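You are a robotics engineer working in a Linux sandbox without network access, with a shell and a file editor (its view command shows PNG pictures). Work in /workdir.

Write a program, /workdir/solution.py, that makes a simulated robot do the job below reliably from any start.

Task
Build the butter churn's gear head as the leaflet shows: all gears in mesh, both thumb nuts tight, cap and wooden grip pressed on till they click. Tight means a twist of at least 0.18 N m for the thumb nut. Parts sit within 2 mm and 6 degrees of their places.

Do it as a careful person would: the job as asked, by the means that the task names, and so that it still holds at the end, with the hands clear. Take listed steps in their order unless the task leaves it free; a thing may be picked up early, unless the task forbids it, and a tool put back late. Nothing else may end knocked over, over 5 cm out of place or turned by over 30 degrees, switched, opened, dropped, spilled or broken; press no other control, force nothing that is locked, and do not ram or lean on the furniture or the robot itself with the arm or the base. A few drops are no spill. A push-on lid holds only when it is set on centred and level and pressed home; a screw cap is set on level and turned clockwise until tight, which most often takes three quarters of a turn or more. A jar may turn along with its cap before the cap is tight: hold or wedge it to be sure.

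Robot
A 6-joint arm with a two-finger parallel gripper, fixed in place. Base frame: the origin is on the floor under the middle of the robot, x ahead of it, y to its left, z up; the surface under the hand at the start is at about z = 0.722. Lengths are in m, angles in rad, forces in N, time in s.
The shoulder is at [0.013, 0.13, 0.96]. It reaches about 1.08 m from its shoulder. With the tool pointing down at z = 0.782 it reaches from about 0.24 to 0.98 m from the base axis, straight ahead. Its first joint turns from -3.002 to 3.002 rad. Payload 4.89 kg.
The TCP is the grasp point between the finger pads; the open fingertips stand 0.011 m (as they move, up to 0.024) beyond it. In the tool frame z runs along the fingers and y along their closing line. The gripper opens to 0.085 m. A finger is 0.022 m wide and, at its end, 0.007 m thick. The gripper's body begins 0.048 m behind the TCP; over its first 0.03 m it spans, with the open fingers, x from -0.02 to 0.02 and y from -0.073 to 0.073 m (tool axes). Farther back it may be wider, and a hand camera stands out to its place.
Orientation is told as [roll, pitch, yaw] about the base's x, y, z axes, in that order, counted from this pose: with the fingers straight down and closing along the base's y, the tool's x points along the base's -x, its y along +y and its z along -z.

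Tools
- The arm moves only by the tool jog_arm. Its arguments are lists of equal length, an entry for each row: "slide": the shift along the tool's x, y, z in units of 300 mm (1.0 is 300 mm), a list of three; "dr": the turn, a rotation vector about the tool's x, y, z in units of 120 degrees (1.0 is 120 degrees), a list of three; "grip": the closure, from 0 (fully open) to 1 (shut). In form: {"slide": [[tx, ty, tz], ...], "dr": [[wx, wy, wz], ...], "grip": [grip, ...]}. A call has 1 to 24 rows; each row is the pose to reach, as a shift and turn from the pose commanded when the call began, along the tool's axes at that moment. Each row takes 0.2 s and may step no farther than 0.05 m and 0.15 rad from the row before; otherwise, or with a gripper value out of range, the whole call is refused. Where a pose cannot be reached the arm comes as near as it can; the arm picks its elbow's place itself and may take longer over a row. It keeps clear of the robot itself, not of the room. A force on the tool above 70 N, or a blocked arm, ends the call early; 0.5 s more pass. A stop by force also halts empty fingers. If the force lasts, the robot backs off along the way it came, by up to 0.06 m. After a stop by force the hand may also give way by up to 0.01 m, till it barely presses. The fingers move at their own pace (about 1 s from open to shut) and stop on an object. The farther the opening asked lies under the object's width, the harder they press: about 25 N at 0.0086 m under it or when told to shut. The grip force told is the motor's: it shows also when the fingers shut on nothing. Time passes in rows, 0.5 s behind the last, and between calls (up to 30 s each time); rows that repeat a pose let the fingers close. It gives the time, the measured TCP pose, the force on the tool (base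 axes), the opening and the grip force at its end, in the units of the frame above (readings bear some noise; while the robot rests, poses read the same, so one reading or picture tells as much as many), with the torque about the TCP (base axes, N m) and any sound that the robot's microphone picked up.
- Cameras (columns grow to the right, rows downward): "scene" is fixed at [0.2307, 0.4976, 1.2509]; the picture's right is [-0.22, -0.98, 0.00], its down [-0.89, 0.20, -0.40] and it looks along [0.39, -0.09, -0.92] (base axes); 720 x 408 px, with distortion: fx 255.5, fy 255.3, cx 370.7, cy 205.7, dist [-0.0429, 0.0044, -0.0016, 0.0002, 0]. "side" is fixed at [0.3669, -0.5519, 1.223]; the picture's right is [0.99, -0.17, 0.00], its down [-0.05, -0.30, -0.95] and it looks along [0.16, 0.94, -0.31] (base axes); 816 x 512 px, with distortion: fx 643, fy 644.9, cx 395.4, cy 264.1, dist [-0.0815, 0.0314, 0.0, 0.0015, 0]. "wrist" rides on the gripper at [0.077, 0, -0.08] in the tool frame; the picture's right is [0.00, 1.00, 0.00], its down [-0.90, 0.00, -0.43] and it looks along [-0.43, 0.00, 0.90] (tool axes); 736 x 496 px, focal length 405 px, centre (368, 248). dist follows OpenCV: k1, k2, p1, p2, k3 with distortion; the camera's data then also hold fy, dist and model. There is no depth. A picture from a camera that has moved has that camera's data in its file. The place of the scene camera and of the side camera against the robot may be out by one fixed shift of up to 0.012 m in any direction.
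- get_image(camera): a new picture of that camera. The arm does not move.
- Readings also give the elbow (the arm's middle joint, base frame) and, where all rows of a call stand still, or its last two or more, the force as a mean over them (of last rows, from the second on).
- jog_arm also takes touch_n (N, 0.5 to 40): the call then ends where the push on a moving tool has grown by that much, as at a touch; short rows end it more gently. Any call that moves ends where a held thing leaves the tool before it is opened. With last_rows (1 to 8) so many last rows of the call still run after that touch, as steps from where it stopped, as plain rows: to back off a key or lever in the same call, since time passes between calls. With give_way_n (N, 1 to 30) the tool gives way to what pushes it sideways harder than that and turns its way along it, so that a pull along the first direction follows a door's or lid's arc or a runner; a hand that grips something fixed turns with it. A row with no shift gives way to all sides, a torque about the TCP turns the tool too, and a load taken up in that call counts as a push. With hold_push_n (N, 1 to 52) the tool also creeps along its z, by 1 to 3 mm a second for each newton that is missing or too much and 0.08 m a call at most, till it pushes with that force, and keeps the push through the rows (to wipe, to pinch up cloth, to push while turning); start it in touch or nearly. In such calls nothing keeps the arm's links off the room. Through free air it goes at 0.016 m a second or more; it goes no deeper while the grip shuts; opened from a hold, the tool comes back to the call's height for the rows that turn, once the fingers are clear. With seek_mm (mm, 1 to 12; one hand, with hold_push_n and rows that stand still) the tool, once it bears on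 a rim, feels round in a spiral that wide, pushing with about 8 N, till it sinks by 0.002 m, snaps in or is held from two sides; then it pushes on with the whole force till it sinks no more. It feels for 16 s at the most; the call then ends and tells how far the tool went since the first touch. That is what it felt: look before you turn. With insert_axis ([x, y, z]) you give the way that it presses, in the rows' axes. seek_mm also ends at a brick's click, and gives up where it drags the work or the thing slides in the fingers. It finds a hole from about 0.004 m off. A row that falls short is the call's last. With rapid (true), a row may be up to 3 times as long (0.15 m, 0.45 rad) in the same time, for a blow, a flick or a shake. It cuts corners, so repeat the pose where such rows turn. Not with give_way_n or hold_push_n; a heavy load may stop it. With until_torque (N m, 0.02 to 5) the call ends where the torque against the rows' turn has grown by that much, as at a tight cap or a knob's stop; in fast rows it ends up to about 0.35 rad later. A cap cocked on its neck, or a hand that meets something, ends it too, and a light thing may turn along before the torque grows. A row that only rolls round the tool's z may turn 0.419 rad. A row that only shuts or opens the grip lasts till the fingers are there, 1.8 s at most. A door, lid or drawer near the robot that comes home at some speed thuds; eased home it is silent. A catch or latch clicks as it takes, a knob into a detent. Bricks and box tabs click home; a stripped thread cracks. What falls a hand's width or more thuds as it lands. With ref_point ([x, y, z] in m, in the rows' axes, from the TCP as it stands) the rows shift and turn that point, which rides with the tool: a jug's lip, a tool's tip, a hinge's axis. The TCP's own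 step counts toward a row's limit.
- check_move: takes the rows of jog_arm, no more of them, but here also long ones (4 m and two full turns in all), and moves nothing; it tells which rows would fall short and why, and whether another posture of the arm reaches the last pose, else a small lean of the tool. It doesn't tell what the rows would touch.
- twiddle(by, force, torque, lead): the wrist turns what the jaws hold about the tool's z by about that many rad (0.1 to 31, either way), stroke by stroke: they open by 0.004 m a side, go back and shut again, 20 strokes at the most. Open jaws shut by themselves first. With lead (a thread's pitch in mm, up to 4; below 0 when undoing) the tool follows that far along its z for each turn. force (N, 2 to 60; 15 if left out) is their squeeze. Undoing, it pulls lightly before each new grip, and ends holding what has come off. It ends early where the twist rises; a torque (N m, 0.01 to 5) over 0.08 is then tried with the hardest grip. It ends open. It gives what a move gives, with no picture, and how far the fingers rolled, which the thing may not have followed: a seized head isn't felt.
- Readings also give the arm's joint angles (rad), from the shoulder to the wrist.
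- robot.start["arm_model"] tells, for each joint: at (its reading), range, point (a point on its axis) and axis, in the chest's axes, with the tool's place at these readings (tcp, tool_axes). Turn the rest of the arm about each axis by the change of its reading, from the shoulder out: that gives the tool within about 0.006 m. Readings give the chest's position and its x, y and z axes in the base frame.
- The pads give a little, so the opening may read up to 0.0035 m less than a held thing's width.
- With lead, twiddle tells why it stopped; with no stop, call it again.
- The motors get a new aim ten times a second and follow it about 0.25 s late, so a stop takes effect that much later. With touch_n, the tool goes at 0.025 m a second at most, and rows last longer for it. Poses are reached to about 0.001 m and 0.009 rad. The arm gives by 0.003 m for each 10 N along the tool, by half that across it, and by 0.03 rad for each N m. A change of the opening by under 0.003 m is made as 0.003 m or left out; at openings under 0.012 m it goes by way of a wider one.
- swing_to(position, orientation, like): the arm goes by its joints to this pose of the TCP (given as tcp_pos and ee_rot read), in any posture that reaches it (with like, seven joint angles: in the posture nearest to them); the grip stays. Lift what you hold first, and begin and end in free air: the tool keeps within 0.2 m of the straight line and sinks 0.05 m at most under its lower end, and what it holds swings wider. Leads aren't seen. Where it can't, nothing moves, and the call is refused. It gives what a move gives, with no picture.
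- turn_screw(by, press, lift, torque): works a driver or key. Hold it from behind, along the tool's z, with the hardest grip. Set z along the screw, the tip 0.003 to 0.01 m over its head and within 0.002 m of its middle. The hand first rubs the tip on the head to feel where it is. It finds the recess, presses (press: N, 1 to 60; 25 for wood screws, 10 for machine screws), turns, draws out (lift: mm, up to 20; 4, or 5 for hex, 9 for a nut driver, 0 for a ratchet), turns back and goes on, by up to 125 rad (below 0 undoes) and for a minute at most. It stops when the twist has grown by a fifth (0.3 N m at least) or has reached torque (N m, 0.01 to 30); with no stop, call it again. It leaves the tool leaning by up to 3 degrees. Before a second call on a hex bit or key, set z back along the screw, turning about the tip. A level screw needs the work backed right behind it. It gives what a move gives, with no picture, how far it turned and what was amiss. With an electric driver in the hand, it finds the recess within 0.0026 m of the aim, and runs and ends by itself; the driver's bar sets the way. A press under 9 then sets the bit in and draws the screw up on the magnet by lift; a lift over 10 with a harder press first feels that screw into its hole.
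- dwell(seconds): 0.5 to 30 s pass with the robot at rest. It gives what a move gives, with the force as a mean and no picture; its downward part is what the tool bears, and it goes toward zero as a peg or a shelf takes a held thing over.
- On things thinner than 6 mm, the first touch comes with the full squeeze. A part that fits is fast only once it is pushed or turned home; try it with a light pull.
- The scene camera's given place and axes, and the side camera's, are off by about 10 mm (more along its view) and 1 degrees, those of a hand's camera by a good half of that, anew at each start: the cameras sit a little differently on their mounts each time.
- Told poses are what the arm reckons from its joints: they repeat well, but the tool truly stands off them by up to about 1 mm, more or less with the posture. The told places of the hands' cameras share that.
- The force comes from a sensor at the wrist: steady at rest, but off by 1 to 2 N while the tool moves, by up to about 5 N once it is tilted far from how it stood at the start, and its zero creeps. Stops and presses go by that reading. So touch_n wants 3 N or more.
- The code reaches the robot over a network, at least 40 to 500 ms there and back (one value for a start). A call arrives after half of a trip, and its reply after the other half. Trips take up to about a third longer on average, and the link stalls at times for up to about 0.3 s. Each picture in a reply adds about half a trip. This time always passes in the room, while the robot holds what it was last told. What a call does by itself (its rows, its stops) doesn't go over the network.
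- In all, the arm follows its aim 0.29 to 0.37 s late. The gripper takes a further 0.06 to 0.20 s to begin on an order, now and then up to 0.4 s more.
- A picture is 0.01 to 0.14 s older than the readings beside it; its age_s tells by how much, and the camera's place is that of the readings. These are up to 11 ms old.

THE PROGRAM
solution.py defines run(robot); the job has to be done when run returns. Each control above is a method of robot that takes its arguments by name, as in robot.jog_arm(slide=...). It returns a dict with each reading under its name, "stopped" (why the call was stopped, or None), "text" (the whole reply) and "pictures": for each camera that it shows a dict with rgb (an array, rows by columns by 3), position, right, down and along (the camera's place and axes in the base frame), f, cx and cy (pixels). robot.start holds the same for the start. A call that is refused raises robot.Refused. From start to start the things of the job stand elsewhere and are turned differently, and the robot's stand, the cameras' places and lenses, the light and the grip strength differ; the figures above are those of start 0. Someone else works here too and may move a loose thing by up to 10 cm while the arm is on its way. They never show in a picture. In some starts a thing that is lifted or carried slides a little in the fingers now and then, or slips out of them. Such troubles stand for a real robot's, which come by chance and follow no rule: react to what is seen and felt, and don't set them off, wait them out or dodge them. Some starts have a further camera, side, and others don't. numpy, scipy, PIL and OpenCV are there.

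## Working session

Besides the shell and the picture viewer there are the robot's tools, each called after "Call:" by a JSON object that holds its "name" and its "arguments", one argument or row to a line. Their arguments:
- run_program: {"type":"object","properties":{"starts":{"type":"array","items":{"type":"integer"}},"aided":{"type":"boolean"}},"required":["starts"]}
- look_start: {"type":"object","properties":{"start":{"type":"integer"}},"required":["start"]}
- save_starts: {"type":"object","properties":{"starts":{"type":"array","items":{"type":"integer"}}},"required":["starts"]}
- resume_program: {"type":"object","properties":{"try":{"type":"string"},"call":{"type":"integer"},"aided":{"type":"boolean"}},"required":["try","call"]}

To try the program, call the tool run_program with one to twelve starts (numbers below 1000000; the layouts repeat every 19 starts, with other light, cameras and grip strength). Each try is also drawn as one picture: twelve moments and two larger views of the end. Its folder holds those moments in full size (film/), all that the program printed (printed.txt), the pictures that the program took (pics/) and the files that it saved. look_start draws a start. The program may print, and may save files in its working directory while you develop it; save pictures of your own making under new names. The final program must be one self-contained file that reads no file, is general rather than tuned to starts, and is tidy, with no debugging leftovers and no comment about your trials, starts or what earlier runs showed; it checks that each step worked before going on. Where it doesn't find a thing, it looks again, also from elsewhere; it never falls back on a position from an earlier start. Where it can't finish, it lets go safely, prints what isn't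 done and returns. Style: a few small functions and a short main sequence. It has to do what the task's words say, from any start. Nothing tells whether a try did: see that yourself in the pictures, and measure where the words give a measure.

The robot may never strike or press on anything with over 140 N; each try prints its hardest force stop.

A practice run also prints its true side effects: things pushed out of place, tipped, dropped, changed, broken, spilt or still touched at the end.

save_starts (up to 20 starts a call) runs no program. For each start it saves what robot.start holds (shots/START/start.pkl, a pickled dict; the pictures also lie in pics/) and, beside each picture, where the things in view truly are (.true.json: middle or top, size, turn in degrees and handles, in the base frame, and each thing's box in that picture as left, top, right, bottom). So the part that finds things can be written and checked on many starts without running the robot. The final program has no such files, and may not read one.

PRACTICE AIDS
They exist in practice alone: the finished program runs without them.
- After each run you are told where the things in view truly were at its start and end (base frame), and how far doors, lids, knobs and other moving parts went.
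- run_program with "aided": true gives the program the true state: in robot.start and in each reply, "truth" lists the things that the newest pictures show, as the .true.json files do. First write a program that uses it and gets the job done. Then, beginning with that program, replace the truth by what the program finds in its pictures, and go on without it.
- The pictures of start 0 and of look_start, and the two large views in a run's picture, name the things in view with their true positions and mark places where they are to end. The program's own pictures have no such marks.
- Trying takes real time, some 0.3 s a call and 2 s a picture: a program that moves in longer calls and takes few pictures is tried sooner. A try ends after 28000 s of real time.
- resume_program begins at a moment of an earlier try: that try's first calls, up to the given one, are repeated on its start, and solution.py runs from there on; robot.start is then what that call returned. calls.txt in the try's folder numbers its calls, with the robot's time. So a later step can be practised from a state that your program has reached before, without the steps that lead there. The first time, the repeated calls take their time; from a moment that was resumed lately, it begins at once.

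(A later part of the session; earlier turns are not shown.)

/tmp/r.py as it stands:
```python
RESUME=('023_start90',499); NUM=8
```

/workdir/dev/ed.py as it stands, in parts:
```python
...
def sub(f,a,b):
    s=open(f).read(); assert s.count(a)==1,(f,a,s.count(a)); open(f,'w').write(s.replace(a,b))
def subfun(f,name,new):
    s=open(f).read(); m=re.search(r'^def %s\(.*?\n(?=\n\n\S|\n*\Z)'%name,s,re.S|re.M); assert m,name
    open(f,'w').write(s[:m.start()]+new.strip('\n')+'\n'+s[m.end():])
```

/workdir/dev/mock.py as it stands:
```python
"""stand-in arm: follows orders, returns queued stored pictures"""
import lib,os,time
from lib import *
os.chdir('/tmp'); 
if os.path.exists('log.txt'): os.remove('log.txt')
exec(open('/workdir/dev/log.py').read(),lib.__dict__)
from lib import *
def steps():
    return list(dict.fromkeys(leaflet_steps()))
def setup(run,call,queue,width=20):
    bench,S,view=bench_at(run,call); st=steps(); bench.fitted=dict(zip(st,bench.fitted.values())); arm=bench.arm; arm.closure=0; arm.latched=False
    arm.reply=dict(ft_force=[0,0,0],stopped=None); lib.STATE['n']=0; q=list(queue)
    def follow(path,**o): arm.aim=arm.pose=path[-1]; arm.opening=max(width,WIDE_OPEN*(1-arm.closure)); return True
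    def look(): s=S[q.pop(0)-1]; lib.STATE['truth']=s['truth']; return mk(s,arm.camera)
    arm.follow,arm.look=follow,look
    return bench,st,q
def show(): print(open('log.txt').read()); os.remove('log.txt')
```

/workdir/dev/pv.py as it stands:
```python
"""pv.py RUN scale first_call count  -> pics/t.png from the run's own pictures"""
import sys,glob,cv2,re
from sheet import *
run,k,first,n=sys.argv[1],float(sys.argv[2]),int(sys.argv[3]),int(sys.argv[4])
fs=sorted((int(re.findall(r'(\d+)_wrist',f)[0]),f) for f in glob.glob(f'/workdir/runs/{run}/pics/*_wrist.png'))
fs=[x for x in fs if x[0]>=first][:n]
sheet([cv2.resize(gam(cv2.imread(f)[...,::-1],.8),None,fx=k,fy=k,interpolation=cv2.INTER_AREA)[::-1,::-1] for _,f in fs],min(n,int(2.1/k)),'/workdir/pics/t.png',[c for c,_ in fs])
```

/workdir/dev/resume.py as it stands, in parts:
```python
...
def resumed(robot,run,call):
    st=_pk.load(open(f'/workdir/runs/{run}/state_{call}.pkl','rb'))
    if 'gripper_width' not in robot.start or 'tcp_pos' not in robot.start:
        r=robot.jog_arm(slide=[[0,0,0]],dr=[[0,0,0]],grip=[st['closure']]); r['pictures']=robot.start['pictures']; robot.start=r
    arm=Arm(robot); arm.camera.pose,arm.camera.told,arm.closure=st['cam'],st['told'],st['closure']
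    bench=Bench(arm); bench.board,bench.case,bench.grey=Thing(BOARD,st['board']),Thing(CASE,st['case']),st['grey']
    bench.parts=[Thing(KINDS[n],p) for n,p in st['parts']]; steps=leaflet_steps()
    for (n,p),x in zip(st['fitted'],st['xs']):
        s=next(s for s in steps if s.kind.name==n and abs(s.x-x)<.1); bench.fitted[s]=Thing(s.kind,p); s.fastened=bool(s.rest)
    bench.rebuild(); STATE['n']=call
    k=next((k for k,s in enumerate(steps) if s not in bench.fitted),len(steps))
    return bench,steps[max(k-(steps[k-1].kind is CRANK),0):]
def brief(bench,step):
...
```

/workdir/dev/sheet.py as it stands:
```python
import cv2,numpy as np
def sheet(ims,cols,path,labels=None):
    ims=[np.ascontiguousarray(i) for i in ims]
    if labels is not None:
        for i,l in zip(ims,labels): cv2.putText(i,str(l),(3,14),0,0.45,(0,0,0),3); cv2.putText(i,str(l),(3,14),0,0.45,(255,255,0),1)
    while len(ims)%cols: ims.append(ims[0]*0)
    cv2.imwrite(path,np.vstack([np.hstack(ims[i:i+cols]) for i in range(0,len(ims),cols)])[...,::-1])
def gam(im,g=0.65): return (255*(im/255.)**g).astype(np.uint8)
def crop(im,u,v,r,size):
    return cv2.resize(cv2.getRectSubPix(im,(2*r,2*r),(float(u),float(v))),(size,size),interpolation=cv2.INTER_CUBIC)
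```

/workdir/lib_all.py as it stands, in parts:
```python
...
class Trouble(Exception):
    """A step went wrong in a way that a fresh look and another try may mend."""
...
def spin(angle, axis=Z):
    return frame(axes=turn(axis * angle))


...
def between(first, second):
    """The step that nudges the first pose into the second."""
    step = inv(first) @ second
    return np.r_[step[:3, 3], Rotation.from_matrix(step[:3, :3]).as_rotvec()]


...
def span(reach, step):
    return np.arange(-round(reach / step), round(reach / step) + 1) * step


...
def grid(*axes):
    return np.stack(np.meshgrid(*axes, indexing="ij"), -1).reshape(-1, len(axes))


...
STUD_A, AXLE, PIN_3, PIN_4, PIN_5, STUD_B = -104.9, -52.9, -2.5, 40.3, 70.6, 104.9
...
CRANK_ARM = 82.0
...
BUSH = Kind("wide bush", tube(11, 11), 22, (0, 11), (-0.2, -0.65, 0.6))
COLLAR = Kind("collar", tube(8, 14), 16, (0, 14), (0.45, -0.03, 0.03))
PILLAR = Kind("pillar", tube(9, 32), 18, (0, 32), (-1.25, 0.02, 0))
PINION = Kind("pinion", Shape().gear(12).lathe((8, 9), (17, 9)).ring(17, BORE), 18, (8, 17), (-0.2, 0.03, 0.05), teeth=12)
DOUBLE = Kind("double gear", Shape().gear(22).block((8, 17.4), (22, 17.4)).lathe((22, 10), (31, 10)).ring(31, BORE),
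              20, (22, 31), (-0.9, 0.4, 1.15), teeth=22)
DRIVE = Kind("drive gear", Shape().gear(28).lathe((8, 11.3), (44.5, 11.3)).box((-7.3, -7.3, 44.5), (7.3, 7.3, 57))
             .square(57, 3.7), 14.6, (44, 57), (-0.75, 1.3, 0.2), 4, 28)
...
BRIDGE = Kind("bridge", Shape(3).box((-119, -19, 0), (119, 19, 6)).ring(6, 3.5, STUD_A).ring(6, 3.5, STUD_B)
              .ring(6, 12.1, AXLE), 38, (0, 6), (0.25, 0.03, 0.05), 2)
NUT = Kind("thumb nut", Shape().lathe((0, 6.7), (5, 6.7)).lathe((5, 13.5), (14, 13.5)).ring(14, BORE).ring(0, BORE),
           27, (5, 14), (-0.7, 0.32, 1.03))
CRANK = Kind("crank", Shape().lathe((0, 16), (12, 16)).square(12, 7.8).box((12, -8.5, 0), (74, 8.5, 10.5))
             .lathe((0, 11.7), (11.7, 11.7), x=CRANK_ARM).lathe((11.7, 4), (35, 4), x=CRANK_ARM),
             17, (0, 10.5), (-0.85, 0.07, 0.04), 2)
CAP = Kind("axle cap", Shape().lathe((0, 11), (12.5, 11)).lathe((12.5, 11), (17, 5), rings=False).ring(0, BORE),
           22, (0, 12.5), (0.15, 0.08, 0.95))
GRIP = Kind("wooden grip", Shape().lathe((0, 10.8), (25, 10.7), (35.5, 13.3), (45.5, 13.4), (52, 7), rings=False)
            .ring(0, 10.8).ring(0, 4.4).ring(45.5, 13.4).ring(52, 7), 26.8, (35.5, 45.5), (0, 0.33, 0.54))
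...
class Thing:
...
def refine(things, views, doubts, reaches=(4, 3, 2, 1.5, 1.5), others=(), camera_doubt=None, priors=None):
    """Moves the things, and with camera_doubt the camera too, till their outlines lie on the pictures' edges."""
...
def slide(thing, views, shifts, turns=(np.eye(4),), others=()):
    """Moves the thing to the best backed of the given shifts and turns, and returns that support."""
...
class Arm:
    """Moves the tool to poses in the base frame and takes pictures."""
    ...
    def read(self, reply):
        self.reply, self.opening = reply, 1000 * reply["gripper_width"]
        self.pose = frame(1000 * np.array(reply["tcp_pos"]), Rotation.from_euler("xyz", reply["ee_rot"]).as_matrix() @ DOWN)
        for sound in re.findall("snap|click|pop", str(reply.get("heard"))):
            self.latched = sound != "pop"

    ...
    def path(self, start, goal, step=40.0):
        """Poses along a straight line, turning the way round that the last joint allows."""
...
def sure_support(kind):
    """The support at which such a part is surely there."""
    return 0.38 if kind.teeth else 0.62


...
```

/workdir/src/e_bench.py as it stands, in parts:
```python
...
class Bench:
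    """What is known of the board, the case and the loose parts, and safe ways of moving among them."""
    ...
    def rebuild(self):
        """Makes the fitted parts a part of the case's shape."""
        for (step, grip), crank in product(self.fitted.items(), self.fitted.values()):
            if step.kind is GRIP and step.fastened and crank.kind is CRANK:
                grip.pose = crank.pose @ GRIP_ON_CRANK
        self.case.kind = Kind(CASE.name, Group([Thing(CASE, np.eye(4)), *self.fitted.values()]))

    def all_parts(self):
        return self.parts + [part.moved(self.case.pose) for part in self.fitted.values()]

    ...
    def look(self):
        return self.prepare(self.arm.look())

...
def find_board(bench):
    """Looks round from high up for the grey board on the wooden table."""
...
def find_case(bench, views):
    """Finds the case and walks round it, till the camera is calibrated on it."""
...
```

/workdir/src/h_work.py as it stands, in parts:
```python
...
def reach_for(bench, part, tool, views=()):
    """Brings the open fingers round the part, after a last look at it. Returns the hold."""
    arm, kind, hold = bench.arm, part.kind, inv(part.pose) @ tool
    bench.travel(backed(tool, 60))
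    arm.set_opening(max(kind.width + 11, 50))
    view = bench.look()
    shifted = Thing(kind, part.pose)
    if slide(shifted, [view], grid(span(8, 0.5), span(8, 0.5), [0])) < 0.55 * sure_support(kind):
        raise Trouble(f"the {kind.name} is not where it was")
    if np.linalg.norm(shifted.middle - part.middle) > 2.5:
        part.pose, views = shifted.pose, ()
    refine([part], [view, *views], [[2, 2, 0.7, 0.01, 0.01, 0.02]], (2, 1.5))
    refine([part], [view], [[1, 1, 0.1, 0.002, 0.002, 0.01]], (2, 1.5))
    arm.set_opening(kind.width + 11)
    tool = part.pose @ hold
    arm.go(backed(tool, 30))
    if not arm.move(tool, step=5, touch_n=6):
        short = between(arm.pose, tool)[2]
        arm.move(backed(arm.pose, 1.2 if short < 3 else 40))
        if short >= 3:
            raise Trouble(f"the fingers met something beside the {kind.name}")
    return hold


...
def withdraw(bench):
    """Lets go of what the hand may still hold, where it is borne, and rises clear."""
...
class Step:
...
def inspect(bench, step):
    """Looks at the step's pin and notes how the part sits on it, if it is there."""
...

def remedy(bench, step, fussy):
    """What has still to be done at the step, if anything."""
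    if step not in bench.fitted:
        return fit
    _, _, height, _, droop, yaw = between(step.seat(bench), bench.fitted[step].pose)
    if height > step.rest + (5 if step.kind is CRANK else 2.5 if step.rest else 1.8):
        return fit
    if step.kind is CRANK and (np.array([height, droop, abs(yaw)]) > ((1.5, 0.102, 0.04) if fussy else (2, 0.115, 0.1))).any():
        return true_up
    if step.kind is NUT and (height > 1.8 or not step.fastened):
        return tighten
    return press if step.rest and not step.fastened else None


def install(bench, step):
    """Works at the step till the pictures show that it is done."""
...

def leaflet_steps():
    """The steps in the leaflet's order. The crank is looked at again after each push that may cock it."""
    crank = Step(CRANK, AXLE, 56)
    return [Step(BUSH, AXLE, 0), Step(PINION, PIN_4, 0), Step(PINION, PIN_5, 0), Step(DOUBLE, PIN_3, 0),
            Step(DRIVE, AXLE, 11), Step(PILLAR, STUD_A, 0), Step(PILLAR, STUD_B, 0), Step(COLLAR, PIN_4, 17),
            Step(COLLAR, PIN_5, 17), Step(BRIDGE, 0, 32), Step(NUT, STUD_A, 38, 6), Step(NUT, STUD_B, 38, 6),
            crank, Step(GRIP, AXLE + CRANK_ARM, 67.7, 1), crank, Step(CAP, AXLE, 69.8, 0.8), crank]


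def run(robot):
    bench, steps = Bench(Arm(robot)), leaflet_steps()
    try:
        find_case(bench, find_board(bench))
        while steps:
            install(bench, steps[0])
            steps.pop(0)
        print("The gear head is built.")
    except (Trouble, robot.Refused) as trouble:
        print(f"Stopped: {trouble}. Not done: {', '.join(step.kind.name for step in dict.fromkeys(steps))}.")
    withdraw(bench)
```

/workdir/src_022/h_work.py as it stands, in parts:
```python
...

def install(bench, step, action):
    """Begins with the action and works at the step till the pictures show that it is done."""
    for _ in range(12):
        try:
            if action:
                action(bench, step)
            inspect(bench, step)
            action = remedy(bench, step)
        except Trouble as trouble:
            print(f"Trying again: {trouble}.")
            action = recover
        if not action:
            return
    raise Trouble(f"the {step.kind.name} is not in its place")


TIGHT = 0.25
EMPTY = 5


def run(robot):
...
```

```bash
cd /workdir && cat > /tmp/e8.py <<'E'
import sys; sys.path.insert(0,'dev')
from ed import *
sub('src/h_work.py','''    view = bench.look()
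    shifted = Thing(kind, part.pose)
    if slide(shifted, [view], grid(span(8, 0.5), span(8, 0.5), [0])) < 0.55 * sure_support(kind):
''','''    view, shifted = bench.look(), Thing(kind, part.pose)
    others = [other for other in bench.all_parts() if other.kind is not kind and np.linalg.norm(other.middle - part.middle) < 70]
    if slide(shifted, [view], grid(span(8, 0.5), span(8, 0.5), [0]), others=others) < 0.55 * sure_support(kind):
''')
sub('src/h_work.py','''0.01, 0.01, 0.02]], (2, 1.5))
    refine([part], [view], [[1, 1, 0.1, 0.002, 0.002, 0.01]], (2, 1.5))''','''0.01, 0.01, 0.02]], (2, 1.5), others)
    refine([part], [view], [[1, 1, 0.1, 0.002, 0.002, 0.01]], (2, 1.5), others)''')
subfun('src/h_work.py','remedy','''
def remedy(bench, step, fussy):
    """What has still to be done at the step, if anything."""
    if step not in bench.fitted:
        return fit
    _, _, height, _, droop, yaw = between(step.seat(bench), bench.fitted[step].pose)
    if height > step.rest + (5 if step.kind is CRANK else 2.5 if step.rest else 1.8):
        return fit
    if step.kind is CRANK:
        limits = (1.5, 0.1, 0.04) if fussy else (2, 0.11, 0.09)
        return true_up if (np.array([height, droop, abs(yaw)]) > limits).any() else None
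    if step.kind is NUT:
        return tighten if height > 1.8 or not step.fastened else None
    return press if step.rest and not (step.fastened and bench.arm.latched) else None
''')
subfun('src/h_work.py','install','''
def install(bench, step, action):
    """Begins with the action, if any, and works at the step till the pictures show that it is done."""
    troubles, capped = Counter(), any(other.kind is CAP for other in bench.fitted)
    for attempt in range(14):
        try:
            if action:
                action(bench, step)
            inspect(bench, step)
            action = remedy(bench, step, attempt < 5 and not capped)
        except Trouble as trouble:
            troubles.update([str(trouble)])
            if max(troubles.values()) > 3:
                raise
            print(f"Trying again: {trouble}.")
            action = recover
        if not action:
            return bench.note_seated(step)
    raise Trouble(f"the {step.kind.name} is not in its place")
''')
subfun('src/h_work.py','leaflet_steps','''
def leaflet_steps():
    """The steps in the leaflet's order, each with its first action. The push on the grip cocks the crank."""
    body = [Step(BUSH, AXLE, 0), Step(PINION, PIN_4, 0), Step(PINION, PIN_5, 0), Step(DOUBLE, PIN_3, 0),
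            Step(DRIVE, AXLE, 11), Step(PILLAR, STUD_A, 0), Step(PILLAR, STUD_B, 0), Step(COLLAR, PIN_4, 17),
            Step(COLLAR, PIN_5, 17), Step(BRIDGE, 0, 32), Step(NUT, STUD_A, 38, 6), Step(NUT, STUD_B, 38, 6)]
    crank, grip, cap = Step(CRANK, AXLE, 56), Step(GRIP, AXLE + CRANK_ARM, 67.7, 1), Step(CAP, AXLE, 69.8, 0.8)
    return [*((step, fit) for step in body), (crank, None), (grip, fit), (crank, true_up), (cap, fit), (crank, None), (cap, None)]
''')
subfun('src/h_work.py','run','''
def run(robot):
    bench, steps = Bench(Arm(robot)), leaflet_steps()
    try:
        find_case(bench, find_board(bench))
        while steps:
            install(bench, *steps[0])
            steps.pop(0)
        print("The gear head is built.")
    except (Trouble, robot.Refused) as trouble:
        print(f"Stopped: {trouble}. Not done: {', '.join(step.kind.name for step in dict(steps))}.")
    withdraw(bench)
''')
sub('src/e_bench.py','''    def all_parts(self):''','''    def note_seated(self, step):
        """Puts the step's part exactly on its seat, so that errors of measuring do not add up."""
        seat, part = step.seat(self), self.fitted[step]
        if step.kind is not CRANK:
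            part.pose = seat @ spin(between(seat, part.pose)[5])
        self.rebuild()

    def all_parts(self):''')
E
./py /tmp/e8.py
sed -i 's/    return list(dict.fromkeys(leaflet_steps()))/    return list(dict(leaflet_steps()))/' dev/mock.py
python - <<'E'
import re
s=open('/workdir/dev/resume.py').read()
s=s.replace("s=next(s for s in steps if s.kind","s=next(s for s,_ in steps if s.kind").replace("for k,s in enumerate(steps) if s not","for k,(s,_) in enumerate(steps) if s not").replace("steps[k-1].kind is CRANK","steps[k-1][0].kind is CRANK")
open('/workdir/dev/resume.py','w').write(s)
E
grep -n "_store" dev/log.py | head -2; ./py dev/t2.py 2>&1 | tail -22 | cut -c1-150
```

```text
28:def _store(bench,step,action=None):
31:_wrap('install',lambda *a:save_shots(),_store)
None
Traceback (most recent call last):
  File "/workdir/dev/t2.py", line 7, in <module>
    b,st,_=setup('022_start59',408,[115,116,117,118,119,120,121,122,123,124],16); fit(b,st[12]); inspect(b,st[12]); print(remedy(b,st[12],True)); true
                                                                                  ~~~^^^^^^^^^^
  File "<string>", line 21, in g
  File "/workdir/lib_all.py", line 1395, in fit
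    return thread_on(bench, step, goal)
  File "<string>", line 21, in g
  File "/workdir/lib_all.py", line 1375, in thread_on
    raise Trouble(f"the {step.kind.name} does not find its pin")
lib.Trouble: the crank does not find its pin
```

```bash
cd /workdir
./build dev/hooks.py dev/log.py
```

```text
(no output)
```

Call:
{"name": "run_program", "arguments": {
  "starts": [98,99,104,105,107,113],
  "aided": true
}}

```text
start 98: the program ran to its end; ended at 2725 s after 974 calls; force stops 0; side effects: none; picture: runs/028_start98/film.png
truly, at the start (base frame, m): gear case middle [0.632, 0.42, 0.781], turned -45.0 degrees; wide bush middle [0.536, 0.395, 0.737], turned 53.0 degrees; pinion middle [0.647, 0.165, 0.736], turned 88.0 degrees; collar middle [0.581, 0.227, 0.729], turned 57.0 degrees; pinion middle [0.772, 0.047, 0.738], turned -149.0 degrees; collar middle [0.714, 0.095, 0.729], turned 51.0 degrees; double gear middle [0.292, 0.588, 0.746], turned 34.0 degrees; drive gear middle [0.445, 0.453, 0.76], turned 32.0 degrees; pillar middle [0.803, 0.218, 0.747], turned -71.0 degrees; pillar middle [0.802, 0.115, 0.747], turned -92.0 degrees; bridge middle [0.865, 0.243, 0.746], turned -45.0 degrees; crank middle [0.225, 0.632, 0.749], turned -134.0 degrees; thumb nut middle [0.902, 0.277, 0.738], turned -126.0 degrees; thumb nut middle [0.858, 0.333, 0.738], turned 1.0 degrees; axle cap middle [0.409, 0.674, 0.739], turned 180.0 degrees; wooden grip middle [0.334, 0.482, 0.74], turned -167.0 degrees
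truly, at the end (base frame, m): gear case middle [0.632, 0.42, 0.781], turned -45.0 degrees; wide bush middle [0.594, 0.458, 0.758], turned -21.0 degrees; pinion middle [0.66, 0.391, 0.76], turned 39.0 degrees; collar middle [0.66, 0.391, 0.776], turned -34.0 degrees; pinion middle [0.682, 0.37, 0.76], turned -177.0 degrees; collar middle [0.682, 0.369, 0.776], turned -39.0 degrees; double gear middle [0.631, 0.422, 0.767], turned -70.0 degrees; drive gear middle [0.594, 0.457, 0.792], turned -45.0 degrees; pillar middle [0.558, 0.494, 0.768], turned -117.0 degrees; pillar middle [0.706, 0.345, 0.768], turned -138.0 degrees; bridge middle [0.632, 0.419, 0.787], turned -45.0 degrees; crank middle [0.622, 0.428, 0.823], turned -45.0 degrees; thumb nut middle [0.706, 0.345, 0.797], turned 155.0 degrees; thumb nut middle [0.558, 0.494, 0.797], turned -74.0 degrees; axle cap middle [0.595, 0.457, 0.83], turned 90.0 degrees; wooden grip middle [0.654, 0.396, 0.839], turned 116.0 degrees
Trying again: the wooden grip is nowhere to be seen.
Trying again: the wooden grip is nowhere to be seen.
The gear head is built.

start 99: the program ran to its end; ended at 1635 s after 628 calls; force stops 0; side effects: none; picture: runs/028_start99/film.png
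truly, at the start (base frame, m): gear case middle [0.64, 0.48, 0.781], turned -52.0 degrees; wide bush middle [0.507, 0.662, 0.737], turned -124.0 degrees; pinion middle [0.711, 0.177, 0.739], turned 132.0 degrees; collar middle [0.947, 0.129, 0.738], turned 84.0 degrees; pinion middle [0.9, 0.35, 0.739], turned 22.0 degrees; collar middle [0.964, 0.323, 0.738], turned 47.0 degrees; double gear middle [0.341, 0.57, 0.746], turned -68.0 degrees; drive gear middle [0.307, 0.7, 0.76], turned 180.0 degrees; pillar middle [0.748, 0.317, 0.747], turned -61.0 degrees; pillar middle [0.989, 0.241, 0.747], turned -67.0 degrees; bridge middle [0.892, 0.269, 0.746], turned -46.0 degrees; crank middle [0.467, 0.78, 0.749], turned -166.0 degrees; thumb nut middle [0.564, 0.395, 0.738], turned 148.0 degrees; thumb nut middle [0.872, 0.126, 0.738], turned 82.0 degrees; axle cap middle [0.44, 0.575, 0.739], turned 109.0 degrees; wooden grip middle [0.614, 0.69, 0.744], turned 6.0 degrees
truly, at the end (base frame, m): gear case middle [0.64, 0.48, 0.781], turned -52.0 degrees; wide bush middle [0.608, 0.522, 0.758], turned 107.0 degrees; pinion middle [0.684, 0.424, 0.76], turned 99.0 degrees; collar middle [0.684, 0.424, 0.776], turned 31.0 degrees; pinion middle [0.665, 0.448, 0.76], turned -37.0 degrees; collar middle [0.665, 0.448, 0.776], turned -17.0 degrees; double gear middle [0.639, 0.481, 0.767], turned -148.0 degrees; drive gear middle [0.608, 0.522, 0.792], turned 38.0 degrees; pillar middle [0.576, 0.562, 0.768], turned -124.0 degrees; pillar middle [0.705, 0.397, 0.768], turned -124.0 degrees; bridge middle [0.641, 0.479, 0.787], turned -52.0 degrees; crank middle [0.633, 0.49, 0.823], turned -52.0 degrees; thumb nut middle [0.576, 0.563, 0.797], turned 46.0 degrees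; thumb nut middle [0.705, 0.397, 0.797], turned 13.0 degrees; axle cap middle [0.608, 0.522, 0.83], turned 17.0 degrees; wooden grip middle [0.661, 0.455, 0.84], turned 128.0 degrees
Trying again: the arm stopped on its way (stopped in row 6: the held thing left the tool; the commanded pose is now the measured one).
The gear head is built.

start 104: the program ran to its end; ended at 1524 s after 562 calls; force stops 0; side effects: none; picture: runs/028_start104/film.png
truly, at the start (base frame, m): gear case middle [0.606, 0.438, 0.781], turned -45.0 degrees; wide bush middle [0.579, 0.658, 0.737], turned -166.0 degrees; pinion middle [0.715, 0.479, 0.739], turned -102.0 degrees; collar middle [0.799, 0.439, 0.738], turned -118.0 degrees; pinion middle [0.867, 0.339, 0.739], turned -53.0 degrees; collar middle [0.89, 0.288, 0.738], turned 37.0 degrees; double gear middle [0.45, 0.352, 0.744], turned 3.0 degrees; drive gear middle [0.239, 0.559, 0.757], turned 163.0 degrees; pillar middle [0.778, 0.129, 0.747], turned 58.0 degrees; pillar middle [0.641, 0.548, 0.747], turned 141.0 degrees; bridge middle [0.838, 0.26, 0.746], turned -45.0 degrees; crank middle [0.364, 0.758, 0.749], turned -172.0 degrees; thumb nut middle [0.712, 0.132, 0.738], turned 68.0 degrees; thumb nut middle [0.595, 0.296, 0.738], turned 43.0 degrees; axle cap middle [0.551, 0.382, 0.739], turned -167.0 degrees; wooden grip middle [0.415, 0.42, 0.744], turned -131.0 degrees
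truly, at the end (base frame, m): gear case middle [0.606, 0.439, 0.781], turned -45.0 degrees; wide bush middle [0.568, 0.477, 0.758], turned 101.0 degrees; pinion middle [0.634, 0.41, 0.76], turned -173.0 degrees; collar middle [0.634, 0.41, 0.776], turned -179.0 degrees; pinion middle [0.655, 0.389, 0.76], turned -108.0 degrees; collar middle [0.655, 0.389, 0.776], turned -23.0 degrees; double gear middle [0.604, 0.441, 0.767], turned -69.0 degrees; drive gear middle [0.568, 0.476, 0.792], turned 44.0 degrees; pillar middle [0.679, 0.364, 0.768], turned 14.0 degrees; pillar middle [0.532, 0.514, 0.768], turned 81.0 degrees; bridge middle [0.606, 0.439, 0.787], turned -45.0 degrees; crank middle [0.596, 0.447, 0.823], turned -46.0 degrees; thumb nut middle [0.679, 0.364, 0.797], turned -1.0 degrees; thumb nut middle [0.532, 0.513, 0.797], turned -31.0 degrees; axle cap middle [0.568, 0.476, 0.83], turned 118.0 degrees; wooden grip middle [0.628, 0.415, 0.839], turned -138.0 degrees
The gear head is built.

start 105: the program ran to its end; ended at 1811 s after 663 calls; force stops 0; side effects: none; picture: runs/028_start105/film.png
truly, at the start (base frame, m): gear case middle [0.566, 0.556, 0.781], turned -21.0 degrees; wide bush middle [0.169, 0.695, 0.737], turned 3.0 degrees; pinion middle [0.777, 0.252, 0.739], turned 37.0 degrees; collar middle [0.595, 0.27, 0.738], turned 163.0 degrees; pinion middle [0.481, 0.334, 0.737], turned 86.0 degrees; collar middle [0.576, 0.312, 0.738], turned -114.0 degrees; double gear middle [0.405, 0.753, 0.746], turned -101.0 degrees; drive gear middle [0.405, 0.482, 0.76], turned 123.0 degrees; pillar middle [0.822, 0.158, 0.747], turned -116.0 degrees; pillar middle [0.54, 0.243, 0.731], turned -46.0 degrees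; bridge middle [0.759, 0.349, 0.746], turned -45.0 degrees; crank middle [0.105, 0.735, 0.749], turned 46.0 degrees; thumb nut middle [0.797, 0.394, 0.738], turned -99.0 degrees; thumb nut middle [0.645, 0.298, 0.738], turned -153.0 degrees; axle cap middle [0.525, 0.372, 0.739], turned 3.0 degrees; wooden grip middle [0.319, 0.838, 0.744], turned 129.0 degrees
truly, at the end (base frame, m): gear case middle [0.566, 0.556, 0.781], turned -21.0 degrees; wide bush middle [0.516, 0.575, 0.758], turned -145.0 degrees; pinion middle [0.632, 0.531, 0.76], turned 11.0 degrees; collar middle [0.632, 0.53, 0.776], turned 127.0 degrees; pinion middle [0.603, 0.542, 0.76], turned 48.0 degrees; collar middle [0.603, 0.542, 0.776], turned -151.0 degrees; double gear middle [0.563, 0.556, 0.767], turned -178.0 degrees; drive gear middle [0.516, 0.575, 0.792], turned 70.0 degrees; pillar middle [0.664, 0.519, 0.768], turned -136.0 degrees; pillar middle [0.467, 0.593, 0.768], turned 175.0 degrees; bridge middle [0.566, 0.556, 0.787], turned -21.0 degrees; crank middle [0.554, 0.561, 0.823], turned -20.0 degrees; thumb nut middle [0.664, 0.518, 0.797], turned -148.0 degrees; thumb nut middle [0.468, 0.593, 0.797], turned 155.0 degrees; axle cap middle [0.516, 0.575, 0.83], turned -47.0 degrees; wooden grip middle [0.596, 0.545, 0.839], turned -130.0 degrees
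Trying again: the arm stopped on its way (stopped in row 10: the held thing left the tool; the commanded pose is now the measured one).
Trying again: the arm stopped on its way (stopped in row 6: the held thing left the tool; the commanded pose is now the measured one).
The gear head is built.

start 107: the program ran to its end; ended at 3137 s after 1060 calls; force stops 1, the hardest at 70 N; side effects: none; picture: runs/028_start107/film.png
truly, at the start (base frame, m): gear case middle [0.609, 0.445, 0.779], turned 55.0 degrees; wide bush middle [0.78, 0.51, 0.737], turned -33.0 degrees; pinion middle [0.847, 0.296, 0.739], turned -30.0 degrees; collar middle [0.661, 0.305, 0.738], turned 133.0 degrees; pinion middle [0.953, 0.059, 0.739], turned 153.0 degrees; collar middle [1.001, 0.318, 0.738], turned 19.0 degrees; double gear middle [0.577, 0.757, 0.746], turned -143.0 degrees; drive gear middle [0.435, 0.677, 0.76], turned 22.0 degrees; pillar middle [0.702, 0.337, 0.747], turned 148.0 degrees; pillar middle [0.878, 0.045, 0.731], turned 133.0 degrees; bridge middle [0.946, 0.294, 0.746], turned -46.0 degrees; crank middle [0.467, 0.814, 0.749], turned 148.0 degrees; thumb nut middle [0.937, 0.207, 0.738], turned -172.0 degrees; thumb nut middle [1.04, 0.161, 0.738], turned -52.0 degrees; axle cap middle [0.729, 0.605, 0.739], turned -53.0 degrees; wooden grip middle [0.689, 0.656, 0.744], turned 125.0 degrees
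truly, at the end (base frame, m): gear case middle [0.61, 0.464, 0.779], turned 19.0 degrees; wide bush middle [0.56, 0.448, 0.755], turned 99.0 degrees; pinion middle [0.649, 0.478, 0.76], turned -128.0 degrees; collar middle [0.649, 0.477, 0.775], turned -66.0 degrees; pinion middle [0.677, 0.487, 0.76], turned -34.0 degrees; collar middle [0.677, 0.487, 0.776], turned 4.0 degrees; double gear middle [0.608, 0.464, 0.766], turned -122.0 degrees; drive gear middle [0.56, 0.447, 0.79], turned 93.0 degrees; pillar middle [0.511, 0.43, 0.764], turned 152.0 degrees; pillar middle [0.71, 0.499, 0.768], turned -176.0 degrees; bridge middle [0.611, 0.464, 0.785], turned 19.0 degrees; crank middle [0.604, 0.419, 0.773], turned 61.0 degrees; thumb nut middle [0.511, 0.43, 0.793], turned -136.0 degrees; thumb nut middle [0.71, 0.498, 0.797], turned -51.0 degrees; axle cap middle [0.729, 0.606, 0.739], turned -53.0 degrees; wooden grip middle [0.602, 0.457, 0.801], turned -118.0 degrees
Trying again: the case is not where it was.
Trying again: the crank is nowhere to be seen.
Trying again: the crank is nowhere to be seen.
Trying again: the crank is nowhere to be seen.
Stopped: the crank is nowhere to be seen. Not done: crank, axle cap.

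start 113: the program ran to its end; ended at 1503 s after 585 calls; force stops 0; side effects: none; picture: runs/028_start113/film.png
truly, at the start (base frame, m): gear case middle [0.61, 0.435, 0.781], turned -44.0 degrees; wide bush middle [0.442, 0.468, 0.737], turned 31.0 degrees; pinion middle [0.641, 0.522, 0.739], turned 43.0 degrees; collar middle [0.906, 0.105, 0.738], turned -60.0 degrees; pinion middle [0.727, 0.466, 0.739], turned -128.0 degrees; collar middle [0.564, 0.266, 0.738], turned -168.0 degrees; double gear middle [0.47, 0.356, 0.746], turned -20.0 degrees; drive gear middle [0.248, 0.6, 0.76], turned -179.0 degrees; pillar middle [0.586, 0.563, 0.747], turned 165.0 degrees; pillar middle [0.808, 0.03, 0.747], turned -125.0 degrees; bridge middle [0.847, 0.263, 0.746], turned -44.0 degrees; crank middle [0.422, 0.717, 0.749], turned 163.0 degrees; thumb nut middle [0.869, 0.084, 0.738], turned -27.0 degrees; thumb nut middle [0.637, 0.169, 0.735], turned 129.0 degrees; axle cap middle [0.535, 0.389, 0.739], turned -46.0 degrees; wooden grip middle [0.548, 0.648, 0.744], turned -8.0 degrees
truly, at the end (base frame, m): gear case middle [0.61, 0.435, 0.781], turned -44.0 degrees; wide bush middle [0.571, 0.471, 0.758], turned -56.0 degrees; pinion middle [0.64, 0.407, 0.76], turned -52.0 degrees; collar middle [0.661, 0.386, 0.776], turned -92.0 degrees; pinion middle [0.661, 0.386, 0.76], turned -177.0 degrees; collar middle [0.639, 0.407, 0.776], turned 115.0 degrees; double gear middle [0.608, 0.436, 0.767], turned -77.0 degrees; drive gear middle [0.572, 0.471, 0.792], turned 47.0 degrees; pillar middle [0.534, 0.508, 0.768], turned 97.0 degrees; pillar middle [0.686, 0.362, 0.768], turned -152.0 degrees; bridge middle [0.61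, 0.434, 0.787], turned -44.0 degrees; crank middle [0.601, 0.443, 0.823], turned -43.0 degrees; thumb nut middle [0.686, 0.362, 0.797], turned -93.0 degrees; thumb nut middle [0.534, 0.507, 0.797], turned 27.0 degrees; axle cap middle [0.572, 0.471, 0.83], turned -119.0 degrees; wooden grip middle [0.633, 0.413, 0.839], turned 139.0 degrees
The gear head is built.
```

```bash
cd /workdir; wc -l src/*.py; ls runs | tail -20
```

```text
  102 src/a_geometry.py
  250 src/b_shapes.py
  192 src/c_vision.py
  112 src/d_arm.py
  273 src/e_bench.py
  165 src/f_parts.py
   82 src/g_grasp.py
  378 src/h_work.py
 1554 total
023_start81
023_start85
023_start86
023_start88
023_start89
023_start90
023_start91
023_start92
023_start93
023_start94
024_start86
025_start0
026_start90
027_start90
028_start104
028_start105
028_start107
028_start113
028_start98
028_start99
```

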